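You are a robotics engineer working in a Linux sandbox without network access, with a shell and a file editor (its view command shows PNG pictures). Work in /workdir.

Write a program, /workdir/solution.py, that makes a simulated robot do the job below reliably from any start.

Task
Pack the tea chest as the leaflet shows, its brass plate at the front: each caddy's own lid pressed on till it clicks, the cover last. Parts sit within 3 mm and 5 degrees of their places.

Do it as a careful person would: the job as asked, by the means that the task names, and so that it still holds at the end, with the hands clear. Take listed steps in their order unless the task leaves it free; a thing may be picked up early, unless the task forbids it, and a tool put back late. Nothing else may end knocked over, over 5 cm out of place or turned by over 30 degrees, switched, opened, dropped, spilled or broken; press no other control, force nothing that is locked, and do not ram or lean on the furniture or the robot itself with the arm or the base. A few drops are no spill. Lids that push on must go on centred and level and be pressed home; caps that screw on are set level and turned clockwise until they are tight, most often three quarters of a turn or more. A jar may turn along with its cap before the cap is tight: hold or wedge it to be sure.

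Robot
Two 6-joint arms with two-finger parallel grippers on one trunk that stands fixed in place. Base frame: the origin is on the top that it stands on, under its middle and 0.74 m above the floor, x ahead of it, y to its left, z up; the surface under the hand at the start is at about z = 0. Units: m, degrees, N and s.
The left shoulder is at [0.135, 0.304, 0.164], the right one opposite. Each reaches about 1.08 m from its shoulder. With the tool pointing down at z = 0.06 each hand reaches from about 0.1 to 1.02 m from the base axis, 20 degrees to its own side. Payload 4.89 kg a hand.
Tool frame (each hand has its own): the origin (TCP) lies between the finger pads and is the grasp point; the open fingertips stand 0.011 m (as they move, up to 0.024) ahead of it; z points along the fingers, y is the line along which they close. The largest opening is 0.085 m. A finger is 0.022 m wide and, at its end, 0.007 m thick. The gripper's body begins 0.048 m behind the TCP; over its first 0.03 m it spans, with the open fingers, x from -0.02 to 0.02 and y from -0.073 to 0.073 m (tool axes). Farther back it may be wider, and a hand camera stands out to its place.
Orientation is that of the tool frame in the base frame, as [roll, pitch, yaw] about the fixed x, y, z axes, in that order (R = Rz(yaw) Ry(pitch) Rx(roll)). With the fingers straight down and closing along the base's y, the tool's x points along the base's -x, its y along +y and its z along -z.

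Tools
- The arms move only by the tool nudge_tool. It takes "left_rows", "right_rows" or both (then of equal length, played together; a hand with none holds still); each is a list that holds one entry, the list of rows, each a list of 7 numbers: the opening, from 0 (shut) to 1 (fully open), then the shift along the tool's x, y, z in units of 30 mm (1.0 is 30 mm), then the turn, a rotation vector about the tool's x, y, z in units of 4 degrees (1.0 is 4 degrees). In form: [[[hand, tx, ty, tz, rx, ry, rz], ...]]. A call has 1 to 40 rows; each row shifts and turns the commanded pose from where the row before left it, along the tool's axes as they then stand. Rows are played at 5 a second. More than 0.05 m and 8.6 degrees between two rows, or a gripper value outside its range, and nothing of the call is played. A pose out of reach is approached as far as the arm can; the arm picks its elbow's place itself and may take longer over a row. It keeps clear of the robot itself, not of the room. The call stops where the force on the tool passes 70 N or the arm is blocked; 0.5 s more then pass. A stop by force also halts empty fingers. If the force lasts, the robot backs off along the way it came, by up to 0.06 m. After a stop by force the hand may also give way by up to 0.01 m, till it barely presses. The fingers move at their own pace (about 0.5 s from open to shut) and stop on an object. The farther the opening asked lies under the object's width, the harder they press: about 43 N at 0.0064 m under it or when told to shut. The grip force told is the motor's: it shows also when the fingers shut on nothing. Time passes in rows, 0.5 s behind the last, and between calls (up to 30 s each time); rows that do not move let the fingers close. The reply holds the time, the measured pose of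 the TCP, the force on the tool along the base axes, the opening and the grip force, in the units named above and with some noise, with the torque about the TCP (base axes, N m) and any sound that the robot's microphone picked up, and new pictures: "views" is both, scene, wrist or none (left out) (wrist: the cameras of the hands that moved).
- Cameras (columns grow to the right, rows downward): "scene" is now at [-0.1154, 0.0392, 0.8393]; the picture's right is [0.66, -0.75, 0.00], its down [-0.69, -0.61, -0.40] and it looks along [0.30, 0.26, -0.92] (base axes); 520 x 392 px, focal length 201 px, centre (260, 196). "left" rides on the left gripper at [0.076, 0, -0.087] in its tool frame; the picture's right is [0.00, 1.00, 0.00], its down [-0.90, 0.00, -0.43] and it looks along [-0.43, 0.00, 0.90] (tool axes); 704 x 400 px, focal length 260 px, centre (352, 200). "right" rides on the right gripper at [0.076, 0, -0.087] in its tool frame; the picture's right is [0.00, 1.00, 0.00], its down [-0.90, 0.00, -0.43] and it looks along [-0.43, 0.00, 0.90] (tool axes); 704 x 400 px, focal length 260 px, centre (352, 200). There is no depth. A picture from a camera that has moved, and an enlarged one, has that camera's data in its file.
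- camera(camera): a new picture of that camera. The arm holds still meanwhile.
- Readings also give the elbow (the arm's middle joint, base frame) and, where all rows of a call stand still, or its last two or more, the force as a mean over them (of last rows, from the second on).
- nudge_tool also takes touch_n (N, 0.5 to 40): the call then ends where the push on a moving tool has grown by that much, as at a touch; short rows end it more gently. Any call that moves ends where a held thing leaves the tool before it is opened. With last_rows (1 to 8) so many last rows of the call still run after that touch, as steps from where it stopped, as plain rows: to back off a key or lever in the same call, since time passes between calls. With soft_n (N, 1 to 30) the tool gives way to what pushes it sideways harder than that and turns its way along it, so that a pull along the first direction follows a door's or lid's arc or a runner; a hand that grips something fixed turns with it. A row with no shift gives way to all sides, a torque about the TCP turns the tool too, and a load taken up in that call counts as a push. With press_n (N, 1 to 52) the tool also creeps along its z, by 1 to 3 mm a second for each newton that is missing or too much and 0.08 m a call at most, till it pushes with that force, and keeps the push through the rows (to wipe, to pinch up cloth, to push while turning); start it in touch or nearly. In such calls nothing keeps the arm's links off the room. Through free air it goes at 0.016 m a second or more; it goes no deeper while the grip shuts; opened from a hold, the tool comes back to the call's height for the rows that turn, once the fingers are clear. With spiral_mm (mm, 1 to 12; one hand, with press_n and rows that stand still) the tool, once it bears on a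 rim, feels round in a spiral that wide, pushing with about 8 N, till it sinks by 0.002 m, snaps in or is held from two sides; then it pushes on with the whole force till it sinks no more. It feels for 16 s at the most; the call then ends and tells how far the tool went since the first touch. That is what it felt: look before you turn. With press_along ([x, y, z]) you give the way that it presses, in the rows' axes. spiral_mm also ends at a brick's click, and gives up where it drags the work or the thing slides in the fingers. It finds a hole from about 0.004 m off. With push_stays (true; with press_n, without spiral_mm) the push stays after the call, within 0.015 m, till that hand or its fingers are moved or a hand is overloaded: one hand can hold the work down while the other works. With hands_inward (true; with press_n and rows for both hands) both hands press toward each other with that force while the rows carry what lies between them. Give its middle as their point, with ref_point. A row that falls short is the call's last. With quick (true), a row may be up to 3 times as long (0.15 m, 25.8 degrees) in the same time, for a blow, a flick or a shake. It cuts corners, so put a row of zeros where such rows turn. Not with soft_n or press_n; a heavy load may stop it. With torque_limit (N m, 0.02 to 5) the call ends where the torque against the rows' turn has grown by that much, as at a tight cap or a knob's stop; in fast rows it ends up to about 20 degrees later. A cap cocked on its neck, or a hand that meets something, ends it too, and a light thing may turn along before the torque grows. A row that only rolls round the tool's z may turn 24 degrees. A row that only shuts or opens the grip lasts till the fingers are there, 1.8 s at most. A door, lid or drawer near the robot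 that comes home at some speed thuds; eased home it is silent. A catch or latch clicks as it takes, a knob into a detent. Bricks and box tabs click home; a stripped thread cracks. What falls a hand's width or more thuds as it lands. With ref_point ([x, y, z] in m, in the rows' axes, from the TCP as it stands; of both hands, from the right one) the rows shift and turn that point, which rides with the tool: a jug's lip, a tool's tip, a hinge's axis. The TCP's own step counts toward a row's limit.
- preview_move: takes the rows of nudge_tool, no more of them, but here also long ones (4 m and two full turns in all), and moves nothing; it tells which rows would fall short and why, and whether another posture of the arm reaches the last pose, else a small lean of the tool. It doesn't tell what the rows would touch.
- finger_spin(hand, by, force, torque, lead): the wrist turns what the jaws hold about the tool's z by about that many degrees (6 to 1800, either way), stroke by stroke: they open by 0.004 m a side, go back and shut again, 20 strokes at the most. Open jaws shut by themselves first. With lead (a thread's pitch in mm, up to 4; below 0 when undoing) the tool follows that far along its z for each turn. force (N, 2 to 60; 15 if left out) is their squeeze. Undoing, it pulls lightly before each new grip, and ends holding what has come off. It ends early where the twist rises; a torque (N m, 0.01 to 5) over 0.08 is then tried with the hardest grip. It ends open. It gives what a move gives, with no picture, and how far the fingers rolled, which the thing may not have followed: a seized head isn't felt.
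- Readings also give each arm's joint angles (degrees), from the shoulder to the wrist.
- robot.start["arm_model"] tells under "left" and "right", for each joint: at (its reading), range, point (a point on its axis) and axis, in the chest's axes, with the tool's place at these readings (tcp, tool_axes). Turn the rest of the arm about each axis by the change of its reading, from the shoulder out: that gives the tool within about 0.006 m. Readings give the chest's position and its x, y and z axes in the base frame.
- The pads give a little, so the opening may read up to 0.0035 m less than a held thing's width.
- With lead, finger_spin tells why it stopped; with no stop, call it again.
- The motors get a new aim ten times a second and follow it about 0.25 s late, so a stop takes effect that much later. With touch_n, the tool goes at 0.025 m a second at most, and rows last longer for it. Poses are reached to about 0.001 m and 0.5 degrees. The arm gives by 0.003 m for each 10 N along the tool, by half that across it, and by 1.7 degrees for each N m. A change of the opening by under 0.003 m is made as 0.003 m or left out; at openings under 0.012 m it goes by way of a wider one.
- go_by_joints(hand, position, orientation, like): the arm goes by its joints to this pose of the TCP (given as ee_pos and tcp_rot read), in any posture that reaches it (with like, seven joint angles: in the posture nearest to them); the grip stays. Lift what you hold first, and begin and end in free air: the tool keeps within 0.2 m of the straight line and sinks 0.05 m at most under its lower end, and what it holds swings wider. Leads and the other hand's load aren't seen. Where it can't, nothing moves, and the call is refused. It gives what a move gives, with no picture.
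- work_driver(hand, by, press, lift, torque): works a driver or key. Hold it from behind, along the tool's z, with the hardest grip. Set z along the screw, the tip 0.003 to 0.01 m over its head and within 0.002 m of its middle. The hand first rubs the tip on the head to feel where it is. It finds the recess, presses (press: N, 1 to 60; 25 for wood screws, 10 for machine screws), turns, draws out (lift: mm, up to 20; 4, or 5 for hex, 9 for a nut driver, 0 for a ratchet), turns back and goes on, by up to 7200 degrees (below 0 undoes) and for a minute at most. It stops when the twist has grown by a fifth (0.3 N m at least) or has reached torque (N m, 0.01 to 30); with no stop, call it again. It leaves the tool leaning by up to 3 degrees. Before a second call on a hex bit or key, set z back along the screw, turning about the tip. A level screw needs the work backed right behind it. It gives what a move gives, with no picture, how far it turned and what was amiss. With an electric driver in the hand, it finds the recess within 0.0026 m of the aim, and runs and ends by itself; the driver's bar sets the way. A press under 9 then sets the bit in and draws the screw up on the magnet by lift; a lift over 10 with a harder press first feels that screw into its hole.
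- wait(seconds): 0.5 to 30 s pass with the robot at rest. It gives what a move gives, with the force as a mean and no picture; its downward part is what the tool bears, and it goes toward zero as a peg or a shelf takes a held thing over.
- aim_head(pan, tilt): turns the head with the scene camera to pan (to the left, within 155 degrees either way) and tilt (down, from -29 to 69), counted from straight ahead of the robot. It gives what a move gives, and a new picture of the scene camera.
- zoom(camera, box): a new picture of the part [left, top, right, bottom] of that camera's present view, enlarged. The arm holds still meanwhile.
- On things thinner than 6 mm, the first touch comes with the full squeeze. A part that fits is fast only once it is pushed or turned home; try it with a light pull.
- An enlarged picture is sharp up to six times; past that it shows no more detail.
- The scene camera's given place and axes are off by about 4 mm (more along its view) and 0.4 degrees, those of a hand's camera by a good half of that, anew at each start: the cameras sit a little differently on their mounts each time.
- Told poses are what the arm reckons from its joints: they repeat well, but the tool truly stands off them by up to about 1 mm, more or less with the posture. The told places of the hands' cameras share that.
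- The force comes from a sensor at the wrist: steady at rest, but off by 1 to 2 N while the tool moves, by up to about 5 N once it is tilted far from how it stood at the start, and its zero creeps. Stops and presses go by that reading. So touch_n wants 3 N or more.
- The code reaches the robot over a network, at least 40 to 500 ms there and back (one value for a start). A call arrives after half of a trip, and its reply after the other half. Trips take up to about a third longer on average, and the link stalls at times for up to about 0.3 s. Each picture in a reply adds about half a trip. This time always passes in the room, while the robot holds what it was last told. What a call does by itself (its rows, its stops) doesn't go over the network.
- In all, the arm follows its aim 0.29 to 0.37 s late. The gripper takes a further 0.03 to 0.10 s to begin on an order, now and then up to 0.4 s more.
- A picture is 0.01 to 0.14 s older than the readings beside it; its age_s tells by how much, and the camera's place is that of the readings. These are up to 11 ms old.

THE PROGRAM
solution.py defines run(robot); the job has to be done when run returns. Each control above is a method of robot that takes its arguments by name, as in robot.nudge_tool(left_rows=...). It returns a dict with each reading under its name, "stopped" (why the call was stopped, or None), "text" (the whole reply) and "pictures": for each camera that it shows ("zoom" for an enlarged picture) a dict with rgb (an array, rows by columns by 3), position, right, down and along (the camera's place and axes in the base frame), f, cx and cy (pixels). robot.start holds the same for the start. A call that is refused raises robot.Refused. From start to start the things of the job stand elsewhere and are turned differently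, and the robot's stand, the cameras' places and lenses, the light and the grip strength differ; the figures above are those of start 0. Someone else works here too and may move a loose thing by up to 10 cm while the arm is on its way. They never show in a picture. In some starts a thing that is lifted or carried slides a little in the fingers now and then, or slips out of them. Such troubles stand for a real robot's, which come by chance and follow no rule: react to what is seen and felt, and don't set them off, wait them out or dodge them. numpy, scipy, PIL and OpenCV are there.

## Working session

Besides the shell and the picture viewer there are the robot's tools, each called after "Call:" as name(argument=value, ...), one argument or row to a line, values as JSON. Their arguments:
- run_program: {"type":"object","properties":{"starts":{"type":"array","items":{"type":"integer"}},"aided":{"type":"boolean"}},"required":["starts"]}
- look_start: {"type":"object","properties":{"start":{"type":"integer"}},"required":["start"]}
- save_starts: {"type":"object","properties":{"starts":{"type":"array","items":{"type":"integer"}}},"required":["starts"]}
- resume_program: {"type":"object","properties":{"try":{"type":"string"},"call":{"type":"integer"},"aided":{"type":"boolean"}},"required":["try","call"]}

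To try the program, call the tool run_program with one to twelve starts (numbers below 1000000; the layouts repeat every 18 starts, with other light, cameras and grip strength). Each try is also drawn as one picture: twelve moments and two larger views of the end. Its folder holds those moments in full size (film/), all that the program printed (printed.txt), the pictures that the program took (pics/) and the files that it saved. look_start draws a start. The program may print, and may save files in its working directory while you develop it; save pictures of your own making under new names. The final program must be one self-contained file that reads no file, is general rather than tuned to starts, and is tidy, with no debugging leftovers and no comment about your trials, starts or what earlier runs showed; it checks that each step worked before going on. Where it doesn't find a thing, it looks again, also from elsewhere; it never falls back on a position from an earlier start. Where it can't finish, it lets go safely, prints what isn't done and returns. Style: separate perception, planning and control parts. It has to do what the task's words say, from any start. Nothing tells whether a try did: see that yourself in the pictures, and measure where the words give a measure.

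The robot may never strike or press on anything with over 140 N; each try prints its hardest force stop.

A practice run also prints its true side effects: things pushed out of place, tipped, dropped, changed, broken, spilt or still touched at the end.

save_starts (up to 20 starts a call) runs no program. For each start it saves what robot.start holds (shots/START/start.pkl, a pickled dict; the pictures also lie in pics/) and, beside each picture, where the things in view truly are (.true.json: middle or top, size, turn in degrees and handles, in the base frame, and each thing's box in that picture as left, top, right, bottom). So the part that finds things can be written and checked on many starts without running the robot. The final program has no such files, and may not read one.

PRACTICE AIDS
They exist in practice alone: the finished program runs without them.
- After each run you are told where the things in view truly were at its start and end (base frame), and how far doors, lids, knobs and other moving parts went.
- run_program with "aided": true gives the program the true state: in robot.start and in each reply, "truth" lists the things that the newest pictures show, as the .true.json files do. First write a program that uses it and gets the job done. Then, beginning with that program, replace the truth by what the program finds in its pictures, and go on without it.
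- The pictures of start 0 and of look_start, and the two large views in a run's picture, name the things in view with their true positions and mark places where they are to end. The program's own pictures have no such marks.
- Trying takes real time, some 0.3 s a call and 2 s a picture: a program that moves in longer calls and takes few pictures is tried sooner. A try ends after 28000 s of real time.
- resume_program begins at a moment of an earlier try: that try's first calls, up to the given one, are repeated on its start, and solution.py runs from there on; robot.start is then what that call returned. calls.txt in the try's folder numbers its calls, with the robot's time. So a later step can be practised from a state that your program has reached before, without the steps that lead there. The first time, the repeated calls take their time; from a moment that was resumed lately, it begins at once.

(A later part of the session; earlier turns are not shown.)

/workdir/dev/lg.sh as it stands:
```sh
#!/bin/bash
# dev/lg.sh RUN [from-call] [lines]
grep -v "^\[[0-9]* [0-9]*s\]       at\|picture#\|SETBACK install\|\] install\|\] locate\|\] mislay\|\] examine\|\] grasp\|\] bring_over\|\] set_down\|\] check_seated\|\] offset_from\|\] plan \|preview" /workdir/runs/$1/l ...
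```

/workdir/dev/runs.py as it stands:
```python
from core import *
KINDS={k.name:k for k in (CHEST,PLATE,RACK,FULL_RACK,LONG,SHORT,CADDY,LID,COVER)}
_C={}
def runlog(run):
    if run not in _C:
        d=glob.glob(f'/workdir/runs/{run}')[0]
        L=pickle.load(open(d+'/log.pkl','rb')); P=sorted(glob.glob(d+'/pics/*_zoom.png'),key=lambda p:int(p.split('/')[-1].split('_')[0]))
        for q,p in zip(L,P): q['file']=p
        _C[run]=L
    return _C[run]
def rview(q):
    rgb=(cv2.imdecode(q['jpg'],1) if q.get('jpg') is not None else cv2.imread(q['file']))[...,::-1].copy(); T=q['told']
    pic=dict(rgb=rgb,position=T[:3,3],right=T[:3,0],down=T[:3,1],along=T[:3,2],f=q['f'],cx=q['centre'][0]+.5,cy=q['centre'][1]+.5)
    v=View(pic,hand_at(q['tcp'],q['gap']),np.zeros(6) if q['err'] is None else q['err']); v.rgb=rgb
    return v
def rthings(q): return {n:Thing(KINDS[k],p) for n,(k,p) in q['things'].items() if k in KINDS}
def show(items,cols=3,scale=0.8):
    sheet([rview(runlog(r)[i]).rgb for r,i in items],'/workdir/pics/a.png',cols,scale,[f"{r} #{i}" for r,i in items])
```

```bash
cd /workdir && cat src/46_fallen.py | cut -c1-200
```

```text
# ---------------------------------------------------------------- perception: things in any attitude

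SLANTS = 24     # a picture's edges are sorted by so many directions of their normals


def slant_of(normals):
    """The number of an image direction, which is given as a complex number."""
    return np.rint(np.angle(normals) * SLANTS / (2 * np.pi)).astype(int) % SLANTS


class EdgeMap:
    """The sharp edges in a picture that border on a paint and belong to no known thing."""

    def __init__(self, view, paint, known):
        self.view = view
        slope = view.contrast[0] + 1j * view.contrast[1]
        power, doubled = (np.abs(slope) ** 2).mean(axis=-1), (slope ** 2).mean(axis=-1)
        self.normals = np.exp(0.5j * np.angle(gaussian_filter(doubled, 1)))
        pixels = np.moveaxis(np.indices(power.shape)[::-1], 0, -1)
        across = np.stack([self.normals.real, self.normals.imag], axis=-1)
        crest = power >= np.maximum(*[sample(power, pixels + side * across)[..., 0] for side in (-1, 1)])
        sharp = power > 1.3 * gaussian_filter(power, 2.5) + 1.5 * FAINT_EDGE ** 2
        straight = np.abs(gaussian_filter(doubled, 2.5)) > 0.6 * gaussian_filter(power, 2.5)
        inward = [np.where(crest & sharp & straight & is_painted(view, sample(view.image, pixels + 2.5 * side * across), paint),
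                           slant_of(side * self.normals), np.nan) for side in (-1, 1)]
        explained = self.outlines_of(known)
        self.distances = np.array([
            distance_from((np.abs(wrap(np.array(inward) - slant, SLANTS)) <= 1).any(axis=0)
                          & (distance_from(np.abs(wrap(explained - slant, SLANTS / 2)) <= 2) > 2.5))
            for slant in range(SLANTS)])

    def outlines_of(self, things):
        """The slant of these things' outlines, at the pixels where they run."""
        slants = np.full(self.normals.shape, np.nan)
        for thing in things:
            outline = Outline(self.view, thing, [other for other in things if other is not thing], 0)
            if len(outline.points):
                slants[self.cells(outline.pixels)] = slant_of(outline.normals @ (1, 1j))
        return slants

    def cells(self, pixels):
        """Rows and columns."""
        return tuple(np.moveaxis(np.clip(np.rint(pixels), 0, self.view.size - 1).astype(int), -1, 0)[::-1])

    def planes(self, points):
        """The normals of the planes through the eye in which the edges seen at these points lie."""
        normals = self.normals[self.cells(self.view.project(points))] * self.on_edge(points)
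        along = np.column_stack([-normals.imag, normals.real, 0 * normals.real]) @ self.view.pose[:3, :3].T
        return unit(np.cross(points - self.view.eye, along))

    def on_edge(self, points):
        pixels = self.view.project(points)
        return self.view.holds(pixels) & (self.distances.min(axis=0) <= 1)[self.cells(pixels)]

    def overlap(self, kind, middles, axes, blur):
        """For each of many poses, the share of a kind's outline that lies on edges."""
        camera = self.view.pose
        axes, middles = camera[:3, :3].T @ axes, apply(inv(camera), middles)
        ways, points, directions = outline_table(kind)
        nearest = np.argmin(np.einsum("ni,nij->nj", middles, axes) @ ways.T, axis=1)
        points, directions = [column[nearest] @ axes.transpose(0, 2, 1) for column in (points, directions)]
        rays = (points + middles[:, None]) / (points[..., 2:] + middles[:, None, 2:])
        normals = (directions - directions[..., 2:] * rays) @ (1j, -1, 0)
        pixels = rays[..., :2] * self.view.f + self.view.centre
        nearness = 1 / (1 + (self.distances[(slant_of(normals), *self.cells(pixels))] / blur) ** 2)
        return np.mean(np.minimum(np.abs(normals), 1) * np.where(self.view.holds(pixels), nearness, 0.25), axis=1)


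@lru_cache
def outline_table(kind):
    """Ways toward an eye, and for each some points of the outline, counted from the middle, with
    the direction in which it runs clockwise there."""
    ways, table = unit(np.random.default_rng(0).standard_normal((300, 3))), []
    for eye in kind.middle + 0.3 * ways:
        points, directions, inward, _ = kind.outline(eye)
        sense = np.sign((np.cross(directions, inward) * (points - eye)).sum(axis=1, keepdims=True))
        table.append(np.array([points - kind.middle, sense * directions])[:, np.linspace(0, len(points) - 1, 30).astype(int)])
    return ways, *np.swapaxes(table, 0, 1)


def edges_in_space(maps, spot, radius, chance):
    """Points near a spot, with their directions, where all pictures that frame them agree on an edge."""
    points = chance.uniform((-radius, -radius, 0), (radius, radius, 0.12), (1500000, 3)) + (*spot[:2], 0)
    for edge_map in maps:
        points = points[edge_map.on_edge(points) | ~edge_map.view.frames(points)]
    points = points[np.sum([edge_map.view.frames(points) for edge_map in maps], axis=0) > 1]
    _, spreads, directions = np.linalg.svd(np.stack([edge_map.planes(points) for edge_map in maps], axis=1))
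    agreed = (spreads[:, 1] > 0.1) & (spreads[:, 2:] < 0.1).all(axis=1)
    return points[agreed], directions[agreed, 2]


def clearance_near(spot, known):
    """A quick function that tells how far points lie from the table and the known things."""
    cell, corner, size = 3 * MM, np.r_[spot[:2] - 0.3, -0.018], np.array([200, 200, 50])
    points = corner + cell * np.indices(size).reshape(3, -1).T
    grid = points[:, 2].copy()
    for thing in known:
        near = norm(points - thing.middle, axis=1) < thing.kind.radius + 0.01
        grid[near] = np.minimum(grid[near], distance_to([thing], points[near]))
    return lambda asked: grid[np.ravel_multi_index(np.rint((asked - corner) / cell).astype(int).T, size, "clip").T]


def axes_along(directions, chance):
    """Axes whose x runs along each direction, rolled at random."""
    sideways = unit(np.cross(directions, chance.standard_normal(directions.shape)))
    return np.stack([directions, sideways, np.cross(directions, sideways)], axis=-1)


def rough_poses(maps, kind, spot, radius, known):
    """Poses near a spot in which a kind rests on something with its outline on edges, the likeliest first."""
    chance = np.random.default_rng(0)
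    anchors, bearings = edges_in_space(maps, spot, radius + kind.radius, chance)
    if not len(anchors):
        return
    clearance = clearance_near(spot, known)
    hull = kind.points[::1 + len(kind.points) // 60] - kind.middle

    def scores(middles, axes, blur):
        gaps = clearance(middles[:, None] + hull @ axes.transpose(0, 2, 1)).min(axis=1)
        return (np.mean([edge_map.overlap(kind, middles, axes, blur) for edge_map in maps], axis=0)
                - 20 * np.clip(np.abs(gaps) - 0.003, 0, 0.015))

    points, directions = [column.reshape(-1, 3) for column in outline_table(kind)[1:]]
    there, own = chance.integers(len(anchors), size=80000), chance.integers(len(points), size=80000)
    axes = axes_along(bearings[there], chance) @ axes_along(directions[own], chance).transpose(0, 2, 1)
    middles = anchors[there] - np.einsum("nij,nj->ni", axes, points[own])
    ranked = np.argsort(-scores(middles, axes, 4))[:4000]
    best = ranked[np.unique(np.rint(middles[ranked] / (7 * MM)), axis=0, return_index=True)[1]]
    best = ranked[np.isin(ranked, best)][:700]
    middles, axes = middles[best], axes[best]
    for width in np.geomspace(4, 0.7, 70):
        shifts, turns = width * MM * chance.standard_normal((2, *middles.shape))
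        tried = middles + 0.5 * shifts, Rotation.from_rotvec(0.7 * turns / kind.radius).as_matrix() @ axes
        better = scores(*tried, 1 + width) > scores(middles, axes, 1 + width)
        middles[better], axes[better] = tried[0][better], tried[1][better]
    taken = []
    for index in np.argsort(-scores(middles, axes, 1.7)):
        thing = Thing(kind, pose(middles[index], axes[index]) @ pose(-kind.middle))
        if room(thing, known) > -0.004 and all(distance_to([other], thing.points).max() > 0.006 for other in taken):
            taken.append(thing)
            yield thing


def fit_freely(views, thing, others):
    """The thing fitted to pictures from several sides, free to shift and to turn any way."""
    angle = np.degrees(2 * MM / thing.kind.radius)
    roll, spin = angle * (2 if thing.kind in DIVIDERS else 1), 0 if thing.kind in ROUND else angle
    return fit(views, thing, looseness(1.5, 1.5, 1.5, angle, roll, spin), others, thing.pose @ pose(thing.kind.middle))


def fit_level(views, thing, others):
    """The thing fitted as lying on one of its sides, or None if it is tilted too far for that."""
    axes = thing.pose[:3, :3]
    if thing.kind in ROUND:
        axes = axes @ turn("z", np.degrees(np.arctan2(axes[2, 1], axes[2, 0])))
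    steepest = np.argmax(np.abs(axes[2]))
    if abs(axes[2, steepest]) < 0.95:
        return None
    righting, _ = Rotation.align_vectors([(0, 0, np.sign(axes[2, steepest]))], [axes[:, steepest]])
    guess = thing.at(pose(thing.middle, righting.as_matrix() @ axes) @ pose(-thing.kind.middle))
    foot = guess.points[:, 2].min()
    on_table = foot < 0.003
    guess = guess.at(shifted(guess.pose, dz=-foot * on_table))
    spin = 0 if thing.kind in ROUND and steepest == 2 else np.degrees(1.5 * MM / thing.kind.radius)
    return fit(views, guess, looseness(2, 2, 0 if on_table else 2, yaw=spin), others, pose(guess.middle))


SLOT_SPOTS = {LONG: list(product((-0.029, 0.029), np.arange(0.026, 0.042, 0.003))),
              SHORT: list(product((0,), np.arange(0.004, 0.02, 0.003)))}


def turned_over(thing):
    middle = pose(thing.kind.middle)
    return thing.at(thing.pose @ middle @ pose(axes=turn("y", 180)) @ inv(middle))


def shows_top(view, thing, others):
    """How plainly a picture shows what marks a thing's top from its foot, from 0 to 1."""
    way = unit(apply(inv(thing.pose), view.eye) - thing.kind.middle)

    def lightness(points):
        return np.sort(np.nan_to_num(tints(view, thing, points, others)[:, 2]))

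    if thing.kind in DIVIDERS:
        marks = [[tints(view, thing, [(0.002 * np.sign(way[0]), y + aside, z)], others) for aside in (0, -0.006, 0.006)]
                 for y, z in SLOT_SPOTS[thing.kind]]
        contrasts = [min(norm(slot - left), norm(slot - right)) for slot, left, right in marks
                     if len(slot) and len(left) and len(right)]
        return min(np.sum(contrasts) / len(marks) / 0.08, 1)
    if thing.kind is CADDY and way[2] > 0.4:
        return float(grain(view, thing, 0.058) > 0.055)
    if thing.kind is LID and way[2] < -0.4:
        wall, floor = lightness(ring(0.0205, 0, 48)), lightness(ring(0.006, 0, 12))
        return float(len(floor) > 0 and np.median(floor) - wall[:12].mean() > 0.1)
    return 0.0


def has_paint(views, thing, paint):
    """Whether no other paint explains a caddy's or a lid's tint better, whichever way up it is."""
    seen = np.vstack([tints(view, way, PAINTED_SPOTS[thing.kind]) for view in views for way in (thing, turned_over(thing))])
    return len(seen) > 0 and tint_misfits(np.median(seen, axis=0), [paint, *PAINTS.values()], 0.5).argmin() == 0


def find_anyhow(views, lost, paint, radius, known):
    """A thing near where it was, in whatever attitude, from pictures taken from several sides; or None."""
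    maps = [EdgeMap(view, paint, known) for view in views]

    def is_possible(thing):
        distances = distance_to(known, thing.points)
        return (min(distances.min(), thing.points[:, 2].min()) > -0.003 and np.percentile(distances, 70) > 0.0025
                and (thing.kind not in ROUND or has_paint(views, thing, paint)))

    def merit(thing):
        overlaps = [edges.overlap(thing.kind, thing.middle[None], thing.pose[None, :3, :3], 1.7) for edges in maps]
        tells = [shows_top(view, thing, known) - shows_top(view, turned_over(thing), known) for view in views]
        return (thing.support + np.mean(overlaps) + 0.15 * np.mean(tells)
                + 0.06 * thing.lies_level + 0.02 * thing.stands)

    guesses = [lost, *islice(rough_poses(maps, lost.kind, lost.middle, radius, known), 12)]
    if lost.kind in TOP_FIGURES:
        guesses += [thing for thing in find_all(views[0], lost.kind, known) if apart(thing.pose, lost.pose) < radius]
    fitted = [fitting(views, way, known) for guess in guesses for way in (guess, turned_over(guess))
              for fitting in (fit_freely, fit_level)]
    best = max(filter(is_possible, filter(None, fitted)), key=merit, default=None)
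    return replace(lost, pose=best.pose, support=best.support) if best and merit(best) > 1.0 else None
```

```bash
cd /workdir && cat src/40_perception.py | cut -c1-200
```

```text
# ---------------------------------------------------------------- perception: pictures

class View:
    """One picture and the camera that took it."""

    def __init__(self, picture, hand, mount_error):
        axes = np.column_stack([picture["right"], picture["down"], picture["along"]])
        self.told_pose = pose(picture["position"], Rotation.from_matrix(axes).as_matrix())
        self.pose = self.told_pose @ twist(mount_error)
        self.hand = hand
        self.f = picture["f"]
        self.centre = np.array([picture["cx"], picture["cy"]]) - 0.5
        self.size = np.array(picture["rgb"].shape[1::-1])
        self.image = cv2.GaussianBlur(picture["rgb"].astype(np.float32), (0, 0), 0.8)
        self.contrast = contrast_of(self.image)
        self.table_colour = np.median(self.image[::4, ::4], axis=(0, 1))

    @property
    def eye(self):
        return self.pose[:3, 3]

    def project(self, points, camera=None):
        seen = apply(inv(self.pose if camera is None else camera), points)
        return seen[..., :2] / np.maximum(seen[..., 2:], 1e-3) * self.f + self.centre

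    def holds(self, pixels):
        return ((pixels > 2) & (pixels < self.size - 3)).all(axis=-1)

    def frames(self, points):
        return self.holds(self.project(points))

    def shows(self, points, things=()):
        """Which points lie in the picture with neither the hand nor these things before them."""
        shown = self.frames(points)
        for thing in (self.hand, *things):
            into_own = inv(thing.pose)
            eye, own = apply(into_own, self.eye), apply(into_own, points)
            for solid in thing.kind.solids:
                shown &= ~solid.hides(eye, own)
        return shown

    def colours(self, points):
        return sample(self.image, self.project(points))


def sample(image, pixels):
    """The image at these pixels, which may be a list or a grid."""
    grid = pixels.reshape(-1, pixels.shape[-2], 2).astype(np.float32)
    values = cv2.remap(image, grid, None, cv2.INTER_LINEAR, borderMode=cv2.BORDER_REPLICATE)
    return values.reshape(*pixels.shape[:-1], -1)


def distance_from(marked):
    """How many pixels each pixel lies from the nearest marked one."""
    return cv2.distanceTransform(np.uint8(~marked), cv2.DIST_L2, 3).clip(0, 99)


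def contrast_of(image):
    """Each colour's slope along the columns and along the rows, relative to its brightness."""
    brightness = cv2.GaussianBlur(image, (0, 0), 4) + 20
    return [cv2.Sobel(image, cv2.CV_32F, dx, 1 - dx, scale=1 / 8) / brightness for dx in (1, 0)]


# ---------------------------------------------------------------- perception: fitting outlines

FAINT_EDGE = 0.012      # contrast per pixel of an edge that counts by half


class Outline:
    """A thing's visible outline, and the picture's edges within some reach across it."""

    def __init__(self, view, thing, others, reach):
        self.view = view
        points, directions, inward, shade = thing.kind.outline(apply(inv(thing.pose), view.eye))
        shown = view.shows(apply(thing.pose, points), others)
        self.points, shade = points[shown], shade[shown]
        if not shown.any():
            return

        def image_step(steps):
            return view.project(apply(thing.pose, self.points + MM * steps[shown])) - self.pixels

        self.pixels = view.project(apply(thing.pose, self.points))
        along = unit(image_step(directions))
        self.normals = along[:, ::-1] * (1, -1)
        self.normals *= np.where((self.normals * image_step(inward)).sum(axis=1) < 0, -1, 1)[:, None]
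        self.pixel_size = norm(apply(thing.pose, self.points) - view.eye, axis=1) / view.f
        self.half = int(np.clip(reach / self.pixel_size.min() + 2, 3, 60))

        spots = self.pixels[:, None] + np.arange(-self.half, self.half + 1)[:, None] * self.normals[:, None]
        slopes = np.mean([[sample(slope, spots + aside * along[:, None]) for slope in view.contrast]
                          for aside in (-1.5, 0, 1.5)], axis=0)
        across, lengthwise = [np.einsum("inkc,ni->nkc", slopes, way) for way in (self.normals, along)]
        self.strength = np.where(shade[:, None] == 0, norm(across, axis=-1) / np.sqrt(3),
                                 shade[:, None] * across.mean(axis=-1))
        clean = np.maximum(self.strength - 1.5 * norm(lengthwise, axis=-1) / np.sqrt(3), 0)
        crest = self.strength >= maximum_filter1d(self.strength, 3, axis=1)
        self.edges = crest * clean ** 2 / (clean ** 2 + FAINT_EDGE ** 2)
        self.edges[:, [0, -1]] = 0

    def offsets(self, thing_pose, camera=None):
        """How far each point moves across the outline, in pixels, with the thing at another pose."""
        moved = self.view.project(apply(thing_pose, self.points), camera)
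        return ((moved - self.pixels) * self.normals).sum(axis=1)

    def nearest_edges(self):
        """For each point the offset of its likeliest edge, and how much that edge counts."""
        steps = np.arange(-self.half, self.half + 1)
        liking = self.edges * np.sqrt(np.abs(self.strength)) * np.exp(-(steps / self.half) ** 2)
        rows, best = np.arange(len(self.points)), np.clip(liking.argmax(axis=1), 1, 2 * self.half - 1)
        before, peak, after = [self.strength[rows, best + k] for k in (-1, 0, 1)]
        between = np.clip((after - before) / (2 * np.maximum(2 * peak - before - after, 1e-6)), -1, 1)
        return steps[best] + between, self.edges[rows, best]


def looseness(x=0, y=0, z=0, roll=0, pitch=0, yaw=0):
    """How far a pose may be off, in mm and degrees, along and about its own axes."""
    return np.r_[np.array([x, y, z]) * MM, np.radians([roll, pitch, yaw])]


def damped(misses):
    """Misses in pixels, scaled so that the large ones of stray edges count little."""
    return 0.7 * np.sign(misses) * np.sqrt(np.log1p((misses / 0.7) ** 2))


def fit(views, thing, loose, others=(), pivot=None):
    """The thing moved so that its outline lies on the pictures' edges, or None if out of sight.

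    It moves along and about the axes of the pivot (its own, if none is given).
    """
    pivot = thing.pose if pivot is None else pivot
    in_pivot, free = inv(pivot) @ thing.pose, np.flatnonzero(loose)

    def moved(amounts):
        return pivot @ twist(np.eye(6)[:, free] @ amounts * loose) @ in_pivot

    def outlines_at(amounts, reach):
        outlines = [Outline(view, thing.at(moved(amounts)), others, reach) for view in views]
        return [outline for outline in outlines if len(outline.points) >= 12]

    def offsets_at(amounts):
        return np.concatenate([outline.offsets(moved(amounts)) for outline in outlines])

    extent = max(norm(apply(in_pivot, solid.corners()), axis=1).max() for solid in thing.kind.solids)
    outlines = outlines_at(np.zeros(len(free)), 2.5 * np.hypot(loose[:3].max(), extent * loose[3:].max()))
    if not outlines:
        return None
    amounts = best_overlay(outlines, np.column_stack([offsets_at(step / 10) * 10 for step in np.eye(len(free))]))
    for reach in (1.0 * MM, 0.5 * MM):
        outlines = outlines_at(amounts, reach)
        if not outlines:
            return None
        offsets, weights = np.hstack([outline.nearest_edges() for outline in outlines])
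        amounts = least_squares(lambda a: np.r_[damped(weights * (offsets_at(a) - offsets)), 0.5 * a], amounts).x
    leeway = 0.8 + 0.4 * MM / np.concatenate([outline.pixel_size for outline in outlines])
    agreeing = weights * (np.abs(offsets_at(amounts) - offsets) < leeway)
    return replace(thing, pose=moved(amounts), support=float(agreeing.mean()))


def best_of(fitted):
    """The best supported of some fitted things, or None."""
    return max(filter(None, fitted), key=lambda thing: thing.support, default=None)


def edge_on(eye, thing):
    """Whether an eye sees next to nothing of the face of a divider or of the brass plate."""
    behind = apply(inv(thing.pose), eye)[0] - thing.kind.middle[0]
    return abs(behind) < 0.035 if thing.kind in DIVIDERS else thing.kind is PLATE and behind > -0.045


def fit_held(view, thing, tool):
    """A held thing where it truly sits between the fingers, or None if it is not there.

    It is taken to have slid, or also swung, only if that explains the picture clearly better.
    A divider that is seen edge-on shows too little for that.
    """
    pads, spin = tool @ pose((0, 0, 0.012)), 1 if thing.kind is COVER else 0
    held, to_beat = None, 0.4
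    for freedom in ((1.2, 0.8, 0, 0, 0), (2, 0.8, 2.5, 0, 0), (2, 0.8, 2.5, 0, 2.5), (4, 0.8, 4, 0, 7)):
        fitted = fit([view], thing, looseness(*freedom, spin), pivot=pads)
        if fitted and fitted.support > to_beat:
            held, to_beat = fitted, 1 if edge_on(view.eye, thing) else fitted.support + 0.12
    return held


def best_overlay(outlines, leverage):
    """The amounts of each free move that put most of the outlines on edges, by narrowing trials."""
    half = max(outline.half for outline in outlines)
    edges = np.vstack([np.pad(outline.edges, ((0, 0), (half - outline.half,) * 2)) for outline in outlines])
    chance = np.random.default_rng(0)
    rows, best = np.arange(len(edges)), np.zeros(leverage.shape[1])
    typical = np.median(norm(leverage, axis=1))
    for width in (1.0, 0.5, 0.25, 0.12):
        slack = 2 * round(0.15 * width * typical) + 3
        reward = uniform_filter1d(maximum_filter1d(edges, slack, axis=1), 3, axis=1)
        trials = np.vstack([best, best + width * chance.standard_normal((250 * len(best), len(best)))])
        columns = np.clip(np.rint(trials @ leverage.T).astype(int) + half, 0, 2 * half)
        best = trials[np.argmax(reward[rows, columns].mean(axis=1) - 0.004 * (trials ** 2).sum(axis=1))]
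    return best


def mount_error_from(views, chest, others):
    """How a hand's camera sits off its told place, from pictures of the chest with the hand turned."""
    loose = np.r_[looseness(2, 2, 2, 0.3, 0.3, 0.3), looseness(10, 10, 0.01, 0.01, 0.01, 3)]
    guesses = [chest.at(shifted(chest.pose, dz=dz * MM)) for dz in range(-6, 10, 3)]
    fitted = [best_of(fit([view], guess, looseness(4, 4, 1.5, yaw=1.5), others) for guess in guesses) for view in views]
    outlines = [Outline(view, found, others, 0.7 * MM) for view, found in zip(views, fitted)
                if found and found.support > 0.7]
    if len(outlines) < 2:
        return None
    edges = [outline.nearest_edges() for outline in outlines]

    def misses(amounts):
        error, shift = np.split(amounts * loose, 2)
        return np.concatenate([2 * amounts] + [
            weights * (outline.offsets(chest.pose @ twist(shift), outline.view.told_pose @ twist(error))
                       - offsets) for outline, (offsets, weights) in zip(outlines, edges)])

    rough = least_squares(misses, np.zeros(12)).x
    error, shift = np.split(least_squares(misses, rough, loss="soft_l1", f_scale=0.7).x * loose, 2)
    return error, chest.at(chest.pose @ twist(shift))
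```

```bash
cd /workdir/dev && python3 -c "
from runs import *
show([('038_start36',i) for i in (16,17,18,19,20,21)],3,0.8)" | cut -c1-200
```

```text
(no output)
```

View /workdir/pics/a.png

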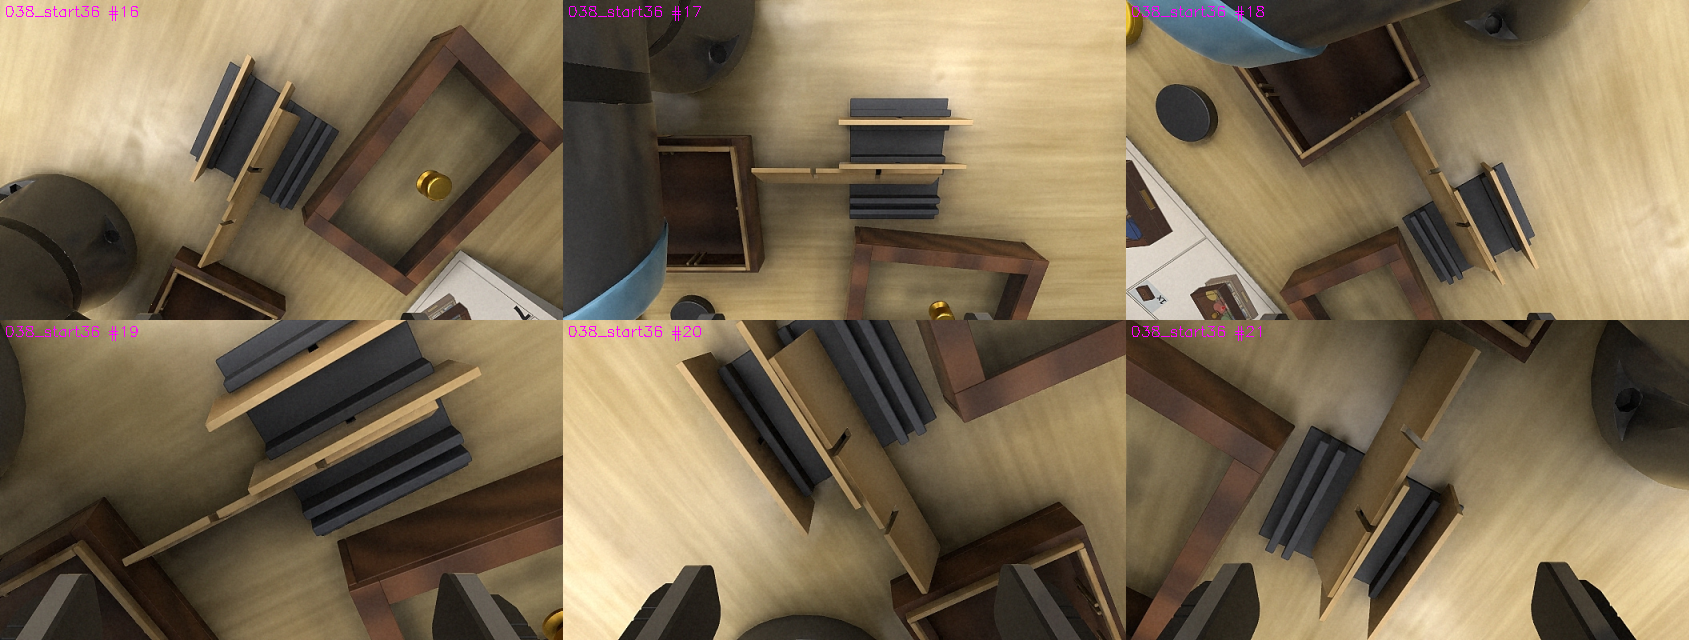

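```bash
cd /workdir && dev/lg.sh 038_start38 150 75 | cut -c1-170
```

```text
[157 259s] => set_down 0.3
[160 264s] fit#28 refit chest 0.88 (287.0,382.2,-0.3 y-0.5 t0.0)  
[160 264s] fit#28 refit short 0.66 (287.3,411.8,7.7 y-90.8 t0.0)  err[ 0.3 -1.2 -0.3] dyaw -0.8 TILT 0 short
[160 264s] => offset_from_seat 0.6
[163 270s] fit#29 refit short 0.81 (207.3,618.4,4.0 y-0.1 t0.0)  err[ 0.3 -1.6 0. ] dyaw -0.1 TILT 0 short
[164 270s] -> left pick (207.3,640.4,44.9 y89.9 t0.0) drop (308.8,353.0,48.7 y-0.5 t0.0) w 0.004 open 0.02 R 0 chest
[166 276s] fit#30 refit short 0.91 (207.2,619.0,4.0 y0.1 t0.0)  err[ 0.2 -1. 0. ] dyaw 0.1 TILT 0 short
[170 282s] gap 0.0039
[171 285s] DROP second short 7 of 9
[182 301s] ANYHOW short 0.2 round [306. 533. 22.] s0.83 at [305.6 575.2 14.6] tilt 119 err[ 0.6 -0.8 -0.4] dyaw 0.5 TILT 119 short
[191 331s] ANYHOW short 0.05 round [306. 575. 15.] s0.91 at [305.5 574.9 14.7] tilt 120 err[ 0.5 -1.1 -0.3] dyaw 0.3 TILT 119 short
[191 331s] plan_relay second short rack 
[191 331s] plan_to_table cover
[215 372s] -> left pick (386.2,645.9,80.7 y7.1 t0.0) drop (320.0,822.2,80.7 y-0.0 t0.0) w 0.022 open 0.038 R 0 None
[217 376s] fit#44 refit cover 0.86 (384.4,648.2,0.0 y7.2 t0.0)  err[ 0.4 -1.8 -0.8] dyaw 0.2 TILT 0 chest
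[221 382s] gap 0.0221
[225 386s] fit#45 fit_held cover 0.84 (355.9,820.2,99.3 y0.2 t0.2)  err[ 0.8 -1.6 -0.4] dyaw 0.2 TILT 0 chest
[233 399s] => set_down 0.0
[242 411s] ANYHOW short 0.2 round [306. 575. 15.] s0.86 at [310.9 575.1 11.4] tilt 119 err[-0.1 -0.9 -0.6] dyaw 0.5 TILT 118 short
[251 434s] ANYHOW short 0.05 round [311. 575. 11.] s0.87 at [311. 574.8 12.5] tilt 119 err[-0. -1.2 0.5] dyaw 0.5 TILT 118 short
[251 434s] plan_relay second short rack 
[279 434s] -> left pick (313.5,538.5,45.1 y90.2 t25.3) drop (359.7,17.6,213.8 y-160.5 t43.1) w 0.004 open 0.068 R 40 None
[279 434s] -> right pick (273.8,-9.6,237.7 y160.5 t43.1) drop (367.7,-18.9,228.9 y0.0 t45.0) w 0.044 open 0.06 R 0 None
[279 434s] -> left pick (331.6,20.4,234.8 y-20.8 t45.0) drop (247.0,630.7,57.9 y89.8 t0.0) w 0.004 open 0.02 R 0 rack
[281 456s] fit#52 refit short 0.80 (292.0,575.4,23.1 y-179.5 t61.3)  err[ 0.3 -0.3 0.5] dyaw 0.5 TILT 118 short
[287 466s] SETBACK grasp the fingers did not close on it
[297 480s] ANYHOW short 0.2 round [311. 576. 12.] s0.94 at [331.8 579.4 4. ] tilt 98 err[ 0.8 -1.6 -0. ] dyaw -0.3 TILT 94 short
[306 507s] ANYHOW short 0.05 round [332. 579. 4.] s0.87 at [331.5 579.5 6.4] tilt 100 err[ 0.5 -1.5 2.4] dyaw -0.3 TILT 94 short
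[306 507s] plan_relay second short rack 
[381 507s] -> left pick (345.6,539.3,26.0 y-75.0 t9.7) drop (341.0,40.5,199.1 y67.8 t45.0) w 0.044 open 0.06 G R 0 None
[381 507s] -> right pick (319.9,-23.4,233.4 y-0.0 t45.0) drop (320.0,-28.6,226.6 y-90.0 t60.0) w 0.004 open 0.02 R 0 None
[381 507s] -> left pick (320.0,33.6,215.6 y90.0 t60.0) drop (247.0,630.7,57.9 y89.8 t0.0) w 0.004 open 0.02 R 0 rack
[383 548s] fit#59 refit short 0.79 (310.4,573.2,10.1 y14.8 t80.4)  err[ 0.4 -2.2 2.4] dyaw -0.2 TILT 94 short
[386 554s] stop row 2 (left hand): touch None gap 0.0603 0.0853
[390 560s] SETBACK grasp the fingers did not close on it
[400 573s] ANYHOW short 0.2 round [331. 579. 6.] s0.93 at [320.6 579.5 4.8] tilt 102 err[ 0.6 -1.5 0.8] dyaw -0.1 TILT 96 short
[409 600s] ANYHOW short 0.05 round [321. 579. 5.] s0.90 at [321. 579.7 4. ] tilt 100 err[ 1. -1.3 -0. ] dyaw -0.2 TILT 96 short
[409 600s] plan_relay second short rack 
[484 600s] -> left pick (325.9,538.0,25.1 y-88.3 t9.8) drop (341.0,40.5,199.1 y67.8 t45.0) w 0.044 open 0.06 G R 0 None
[484 600s] -> right pick (319.9,-23.4,233.4 y-0.0 t45.0) drop (320.0,-28.6,226.6 y-90.0 t60.0) w 0.004 open 0.02 R 0 None
[484 600s] -> left pick (320.0,33.6,215.6 y90.0 t60.0) drop (247.0,630.7,57.9 y89.8 t0.0) w 0.004 open 0.02 R 0 rack
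[486 643s] fit#66 refit short 0.89 (298.3,578.4,7.7 y2.3 t80.2)  err[-0.1 -1.8 -0. ] dyaw 0.3 TILT 96 short
[489 649s] stop row 2 (left hand): touch None gap 0.0603 0.0853
[493 655s] SETBACK grasp the fingers did not close on it
[503 669s] ANYHOW short 0.2 round [320. 579. 4.] s0.91 at [320.6 582.4 5.7] tilt 102 err[ 0.6 -1.6 0.7] dyaw -0.1 TILT 97 short
[512 698s] ANYHOW short 0.05 round [321. 582. 6.] s0.89 at [320.8 582.5 5.5] tilt 102 err[ 0.8 -1.5 0.5] dyaw -0.2 TILT 97 short
[512 698s] plan_relay second short rack 
[587 698s] -> left pick (316.1,540.7,26.3 y77.8 t11.6) drop (358.4,24.6,199.1 y-142.2 t45.0) w 0.044 open 0.06 G R 0 None
[587 698s] -> right pick (326.0,-13.5,218.7 y150.0 t45.0) drop (320.0,-16.6,205.8 y90.0 t60.0) w 0.004 open 0.02 R 0 None
[587 698s] -> left pick (320.0,21.6,236.4 y-90.0 t60.0) drop (247.0,630.7,57.9 y89.8 t0.0) w 0.004 open 0.02 R 0 rack
[589 736s] fit#73 refit short 0.82 (299.3,587.7,9.9 y167.9 t78.4)  err[ 0.4 -0.8 0.5] dyaw -0.1 TILT 97 short
[592 743s] stop row 2 (left hand): touch None gap 0.0603 0.0853
[596 749s] SETBACK grasp the fingers did not close on it
[606 763s] ANYHOW short 0.2 round [320. 583. 6.] s0.91 at [321.5 582.3 5. ] tilt 101 err[ 0.5 -1.7 0. ] dyaw -0.6 TILT 97 short
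[615 791s] ANYHOW short 0.05 round [321. 582. 5.] s0.87 at [321.2 582.4 6.6] tilt 102 err[ 0.2 -1.6 1.6] dyaw -0.7 TILT 97 short
[615 791s] plan_relay second short rack 
[690 791s] -> left pick (316.8,546.0,29.3 y75.3 t19.6) drop (341.1,35.6,198.0 y-115.1 t38.5) w 0.044 open 0.06 G R 0 None
[690 791s] -> right pick (331.8,-8.9,218.7 y-9.7 t38.5) drop (320.0,-16.6,205.8 y-90.0 t60.0) w 0.004 open 0.02 R 0 None
[690 791s] -> left pick (320.0,21.6,236.4 y-90.0 t60.0) drop (247.0,630.7,57.9 y89.8 t0.0) w 0.004 open 0.02 R 0 rack
[692 832s] fit#80 refit short 0.78 (300.4,588.1,11.3 y165.3 t77.7)  err[ 0.2 -1.4 1.6] dyaw -0.7 TILT 97 short
[695 839s] stop row 2 (left hand): touch None gap 0.0603 0.0853
[699 845s] SETBACK grasp the fingers did not close on it
[709 858s] ANYHOW short 0.2 round [321. 583. 7.] s0.89 at [321.7 582.2 5.6] tilt 102 err[ 0.7 -1.8 0.6] dyaw -0.1 TILT 96 short
[718 888s] ANYHOW short 0.05 round [322. 582. 6.] s0.88 at [321.8 582.2 5.6] tilt 102 err[ 0.8 -1.8 0.6] dyaw -0.1 TILT 96 short
[718 888s] plan_relay second short rack 
[793 888s] -> left pick (314.3,540.8,26.4 y-106.2 t11.8) drop (341.0,40.5,199.1 y67.8 t45.0) w 0.044 open 0.06 G R 0 None
[793 888s] -> right pick (319.9,-23.4,233.4 y-0.0 t45.0) drop (320.0,-28.6,226.6 y-90.0 t60.0) w 0.004 open 0.02 R 0 None
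[793 888s] -> left pick (320.0,33.6,215.6 y90.0 t60.0) drop (247.0,630.7,57.9 y89.8 t0.0) w 0.004 open 0.02 R 0 rack
[795 932s] fit#87 refit short 0.83 (300.5,587.5,10.1 y-15.9 t78.2)  err[ 0.2 -2.4 0.6] dyaw 0.1 TILT 96 short
[798 939s] stop row 2 (left hand): touch None gap 0.0603 0.0853
[802 945s] SETBACK grasp the fingers did not close on it
[812 959s] ANYHOW short 0.2 round [321. 582. 6.] s0.90 at [328.5 579.7 5.3] tilt 102 err[ 0.5 -1.3 1.3] dyaw -0.5 TILT 96 short
[821 986s] ANYHOW short 0.05 round [328. 580. 5.] s0.87 at [328.6 579.6 5.4] tilt 101 err[ 0.6 -1.4 1.4] dyaw -0.4 TILT 96 short
[821 986s] plan_relay second short rack 
[890 986s] -> left pick (355.8,612.0,25.8 y55.6 t11.3) drop (299.0,40.5,199.1 y112.2 t45.0) w 0.044 open 0.06 G R 0 None
```

```bash
cd /workdir && dev/lg.sh 038_start45 330 50 | cut -c1-170
```

```text
[330 482s] put_down
[342 504s] stop row 2 (left hand): touch None gap 0.004 0.0847
[347 511s] => set_down 4.0
[356 520s] ANYHOW short 0.2 round [360. -6. 22.] s0.86 at [375.7 -16.8 2. ] tilt 90 err[-0.3 1.2 0. ] dyaw -0.2 TILT 90 short
[365 548s] ANYHOW short 0.05 round [376. -17. 2.] s0.82 at [375.4 -16.7 2. ] tilt 90 err[-0.6 1.3 0. ] dyaw -0.2 TILT 90 short
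[365 548s] plan_relay second short rack 
[512 586s] -> right pick (363.4,-16.6,22.9 y-0.2 t0.0) drop (323.0,-18.8,224.8 y150.0 t45.0) w 0.044 open 0.06 G R 0 None
[512 586s] -> left pick (294.9,40.5,232.6 y-30.0 t45.0) drop (256.4,628.6,57.9 y89.9 t0.0) w 0.004 open 0.02 R 0 rack
[514 590s] fit#54 refit short 0.82 (375.1,4.5,2.0 y-90.1 t90.0)  err[-0.9 0.5 0. ] dyaw -0.1 TILT 90 short
[517 596s] stop row 2 (right hand): touch None gap 0.0851 0.0601
[519 599s] SETBACK grasp the fingers met something on the way down
[529 609s] ANYHOW short 0.2 round [375. -18. 2.] s0.72 at [374.7 -18. 2. ] tilt 90 err[-1.3 -0. 0. ] dyaw -0.0 TILT 90 short
[538 634s] ANYHOW short 0.05 round [375. -18. 2.] s0.78 at [374.7 -17.9 1.2] tilt 90 err[-1.3 0.1 -0.8] dyaw 0.0 TILT 90 short
[538 634s] plan_relay second short rack 
[546 634s] -> right pick (332.7,-17.9,22.1 y0.0 t0.0) drop (349.0,-33.8,224.8 y150.0 t45.0) w 0.044 open 0.06 G R 0 None
[546 634s] -> left pick (320.9,25.5,232.6 y-30.0 t45.0) drop (256.4,658.6,57.9 y89.9 t0.0) w 0.004 open 0.02 R 0 rack
[548 653s] fit#61 refit short 0.91 (374.8,4.1,1.2 y-90.0 t90.0)  err[-1.2 0.1 -0.8] dyaw -0.0 TILT 90 short
[551 659s] stop row 2 (right hand): touch None gap 0.0851 0.0601
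[553 662s] SETBACK grasp the fingers met something on the way down
[563 672s] ANYHOW short 0.2 round [375. -18. 1.] s0.74 at [374.7 -18.2 2. ] tilt 90 err[-1.3 -0.2 0. ] dyaw 0.0 TILT 90 short
[572 698s] ANYHOW short 0.05 round [375. -18. 2.] s0.75 at [374.9 -18. 1.2] tilt 90 err[-1.1 0. -0.8] dyaw -0.0 TILT 90 short
[572 698s] plan_relay second short rack 
[598 698s] -> right pick (357.4,-17.9,24.2 y-0.0 t15.0) drop (320.0,-21.9,228.9 y150.0 t45.0) w 0.044 open 0.06 G R 0 None
[598 698s] -> left pick (300.0,46.5,224.9 y-50.8 t45.0) drop (256.4,628.6,57.9 y89.9 t0.0) w 0.004 open 0.02 R 0 rack
[600 722s] fit#68 refit short 0.87 (375.2,4.2,1.2 y-90.1 t90.0)  err[-0.8 0.2 -0.8] dyaw -0.1 TILT 90 short
[603 728s] stop row 2 (right hand): touch None gap 0.0851 0.0601
[605 731s] SETBACK grasp the fingers met something on the way down
[615 741s] ANYHOW short 0.2 round [375. -18. 1.] s0.71 at [374.7 -17.8 2. ] tilt 90 err[-1.3 0.2 0. ] dyaw 0.0 TILT 90 short
[624 767s] ANYHOW short 0.05 round [375. -18. 2.] s0.78 at [374.7 -18. 2. ] tilt 90 err[-1.3 0. 0. ] dyaw -0.1 TILT 90 short
[624 767s] plan_relay second short rack 
[650 767s] -> right pick (381.2,-18.0,25.0 y-0.1 t15.0) drop (302.2,-6.5,224.5 y150.0 t45.0) w 0.044 open 0.06 G R 0 None
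[650 767s] -> left pick (300.0,46.5,224.9 y-50.8 t45.0) drop (256.4,628.6,57.9 y89.9 t0.0) w 0.004 open 0.02 R 0 rack
[652 792s] fit#75 refit short 0.89 (374.5,4.1,2.0 y-90.1 t90.0)  err[-1.5 0.1 0. ] dyaw -0.1 TILT 90 short
[655 798s] stop row 2 (right hand): touch None gap 0.0851 0.0601
[657 800s] SETBACK grasp the fingers met something on the way down
[667 811s] ANYHOW short 0.2 round [374. -18. 2.] s0.72 at [374.7 -18.1 2. ] tilt 90 err[-1.3 -0.1 0. ] dyaw 0.0 TILT 90 short
[676 837s] ANYHOW short 0.05 round [375. -18. 2.] s0.76 at [374.8 -17.8 0.9] tilt 90 err[-1.2 0.2 -1.1] dyaw -0.0 TILT 90 short
[676 837s] plan_relay second short rack 
[732 837s] -> right pick (327.3,-17.8,23.9 y-0.0 t15.0) drop (342.4,-41.1,234.4 y150.0 t45.0) w 0.044 open 0.06 G R 0 None
[732 837s] -> left pick (322.3,27.2,230.4 y129.2 t45.0) drop (256.5,682.6,57.9 y89.9 t0.0) w 0.004 open 0.02 R 0 rack
[734 864s] fit#82 refit short 0.86 (375.3,4.3,0.9 y89.9 t90.0)  err[-0.8 0.3 -1.1] dyaw -0.1 TILT 90 short
[737 870s] stop row 2 (right hand): touch None gap 0.0851 0.0601
[739 872s] SETBACK grasp the fingers met something on the way down
[749 882s] ANYHOW short 0.2 round [375. -18. 1.] s0.63 at [374.7 -17.8 2. ] tilt 90 err[-1.3 0.2 0. ] dyaw -0.0 TILT 90 short
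[758 905s] ANYHOW short 0.05 round [375. -18. 2.] s0.80 at [374.9 -17.9 1.1] tilt 90 err[-1.1 0.1 -0.9] dyaw 0.0 TILT 90 short
[758 905s] plan_relay second short rack 
[814 905s] -> right pick (338.4,-17.9,24.1 y0.0 t15.0) drop (351.1,-28.4,219.1 y150.0 t45.0) w 0.044 open 0.06 G R 0 None
[814 905s] -> left pick (292.3,33.2,240.3 y-9.2 t45.0) drop (256.4,628.6,57.9 y89.9 t0.0) w 0.004 open 0.02 R 0 rack
[816 930s] fit#89 refit short 0.90 (375.1,4.1,1.1 y-90.0 t90.0)  err[-1. 0.1 -0.9] dyaw -0.0 TILT 90 short
[819 936s] stop row 2 (right hand): touch None gap 0.0851 0.0601
```

```bash
cd /workdir && awk '{n=substr($1,2)+0} n>=300 && n<=350 || n>=513 && n<=520' runs/038_start45/log.txt | grep -v preview | sed 's/  */ /g' | cut -c1-170 | head -50; echo; awk '{n=substr($1,2)+0} n>=383 && n<=391' runs/038_start38/log.txt | sed 's/  */ /g' | cut -c1-170; cd dev;  python3 -c "
from runs import *
show([('038_start38',i) for i in (52,57,58,59)]+[('038_start45',i) for i in (46,47,53,54)],4,0.62)" | cut -c1-200
```

```text
[300 420s] picture#43 left (309.8,648.2,104.2 y94.3 t4.5) f498
[300 420s] fit#43 refit short divider 0.89 (328.6,608.9,14.5 y2.8 t85.4) moved[-0.3 -0.1 0. ] err[-1.3 0.4 0.3] dyaw -0.2 TILT 90 short
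[302 423s] at (310.2,648.3,95.5 y94.2 t4.5) aim [310.3 648. 95.4] F [-0.4 -0.6 1.2] M [ 9. -10. 1.] 6
[303 425s] at (306.8,647.3,45.6 y94.3 t4.5) aim [306.7 647.6 45.6] F [-0.4 0.1 1.5] M [ 0. -9. 1.] 3
[304 427s] gap 0.044
[304 427s] hand_over
[307 433s] picture#44 left (362.2,31.8,205.2 y39.6 t51.7) f368
[307 433s] fit#44 fit_held short divider 0.77 (333.8,-11.8,223.8 y-64.7 t66.2) moved[-1.6 -0.2 1.2] err[-1. 0.7 1. ] dyaw 1.3 TILT 118 short
[307 433s] fit#44 fit_held short divider 0.79 (333.8,-12.4,223.0 y-64.7 t66.2) moved[-1.7 -0.8 0.4] err[-1.1 0.1 0.2] dyaw 1.3 TILT 118 short
[307 433s] fit#44 fit_held short divider 0.82 (334.2,-12.4,222.4 y-65.5 t66.2) moved[-1.2 -0.8 -0.2] err[-0.6 0.1 -0.4] dyaw 0.5 TILT 118 short
[307 433s] fit#44 fit_held short divider 0.82 (334.2,-12.4,222.5 y-65.6 t66.2) moved[-1.2 -0.8 -0.1] err[-0.6 0.1 -0.4] dyaw 0.4 TILT 118 short
[310 444s] at (327.3,-9.9,223.9 y162.1 t51.5) aim [326.9 -9.7 223.9] F [ 1.6 -1. -0.3] M [11. 8. 25.] 6
[314 453s] hand_over
[317 460s] picture#45 right (320.6,-16.6,205.9 y89.9 t60.0) f380
[317 460s] fit#45 fit_held short divider 0.88 (320.0,-16.9,203.1 y-0.0 t60.0) moved[-0.6 2. 3.4] err[-1. -2.8 10.1] dyaw -0.0 TILT 63 short
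[317 460s] fit#45 fit_held short divider 0.90 (320.1,-11.2,204.7 y-0.0 t60.0) moved[-0.5 7.6 5. ] err[-0.9 2.8 11.7] dyaw -0.0 TILT 63 short
[317 460s] fit#45 fit_held short divider 0.84 (320.1,-10.7,205.0 y-0.0 t63.1) moved[-0.5 8.7 4.2] err[-0.9 4. 10.9] dyaw -0.0 TILT 63 short
[317 460s] fit#45 fit_held short divider 0.88 (320.2,-7.0,209.7 y-0.0 t65.6) moved[-0.3 12.9 8. ] err[-0.7 8.1 14.7] dyaw -0.0 TILT 63 short
[320 468s] at (320.0,24.0,240.7 y89.8 t59.9) aim [320.1 23.8 240.5] F [-1.1 -2.3 1.7] M [32. -3. 9.] 6
[324 474s] SETBACK hand_over the right arm stopped: it fell short
[324 474s] SETBACK install the right arm stopped: it fell short
[326 477s] at (323.2,-251.8,283.8 y52.1 t41.9) aim [ 323.2 -251.8 283.8] F [ 2. -0.5 -0.2] M [ 4. 17. 21.]
[326 477s] install second short divider
[326 477s] bring_over
[327 478s] SETBACK bring_over the right arm stopped: it fell short
[327 478s] SETBACK install the right arm stopped: it fell short
[328 479s] at (323.2,-251.8,283.8 y52.1 t41.9) aim [ 323.2 -251.8 283.8] F [ 2. -0.5 -0.2] M [ 6. 15. 20.]
[328 479s] install second short divider
[328 479s] bring_over
[329 480s] SETBACK bring_over the right arm stopped: it fell short
[329 480s] SETBACK install the right arm stopped: it fell short
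[330 482s] at (323.2,-251.8,283.8 y52.1 t41.9) aim [ 323.2 -251.8 283.8] F [ 1.9 -0.5 -0.3] M [ 7. 15. 21.]
[330 482s] install second short divider
[330 482s] put_down
[334 489s] picture#46 right (370.1,-25.1,360.5 y0.2 t0.3) f428
[337 491s] picture#47 right (330.4,-25.6,360.1 y0.2 t0.2) f428
[339 499s] set_down 
[341 502s] at (347.9,-5.8,61.9 y0.1 t0.1) aim [348. -5.5 62.5] F [-0.4 -0.2 0.3] M [ -3. -11. 0.]
[342 504s] stopped stopped in row 2 (left hand): the force on the tool changed by as much as was asked; the commanded pose now li heard None gap 0.004 0.0847
[342 504s] at (348.3,-6.1,60.6 y0.1 t0.4) aim [348. -5.5 55.5] F [-0.3 -0.2 0.4] M [ 4. -7. -2.] 5
[343 505s] at (347.5,-5.4,59.0 y0.1 t0.3) aim [348. -5.5 58.6] F [-1.4 0.5 1.1] M [-10. -20. -2.]
[344 506s] at (347.6,-5.5,58.5 y0.1 t0.5) aim [348. -5.5 56.6] F [-2.2 0.1 4.7] M [ 0. -39. 0.]
[347 511s] at (348.0,-5.6,103.3 y0.1 t0.2) aim [348. -5.5 103. ] F [-1.1 0.1 0.2] M [ 0. -12. -2.]
[347 511s] => set_down 4.0
[347 511s] mislay second short divider
[347 511s] locate second short divider 
[350 513s] picture#48 left (334.9,9.4,261.3 y-30.2 t0.3) f428
[514 590s] picture#54 right (363.6,-18.0,103.8 y-0.4 t0.2) f620
[514 590s] fit#54 refit short divider 0.82 (375.1,4.5,2.0 y-90.1 t90.0) moved[-0.3 -0.8 0. ] err[-0.9 0.5 0. ] dyaw -0.1 TILT 90 short
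[516 594s] at (363.0,-18.2,67.0 y0.1 t0.1) aim [363.1 -17.5 67.9] F [-0.2 -0.2 0.2] M [ 2. -3. 2.] 6

[383 548s] picture#59 left (352.4,539.7,104.8 y-75.1 t9.5) f519
[383 548s] fit#59 refit short divider 0.79 (310.4,573.2,10.1 y14.8 t80.4) moved[-0.1 -0.7 0. ] err[ 0.4 -2.2 2.4] dyaw -0.2 TILT 94 short
[385 551s] at (352.0,539.3,70.5 y-75.1 t9.5) aim [353.1 539.5 70.4] F [ 0.3 -0.5 0.6] M [ 9. 2. -1.] 6
[386 554s] stopped stopped in row 2 (left hand): the force on the tool changed by as much as was asked; the commanded pose now li heard None gap 0.0603 0.0853
[386 554s] at (346.5,538.7,24.5 y-75.1 t9.3) aim [345.6 538.6 21. ] F [ 0.9 -0.4 1.3] M [ 5. -2. -1.] 3
[388 557s] mislay second short divider
[390 560s] at (352.9,539.6,72.1 y-75.0 t9.5) aim [353.7 539.7 72.1] F [ 0. -0.5 -0. ] M [6. 1. 0.]
[390 560s] SETBACK grasp the fingers did not close on it
[390 560s] SETBACK install the fingers did not close on it
[391 561s] install second short divider
[391 561s] mislay second short divider
[391 561s] locate second short divider 
```

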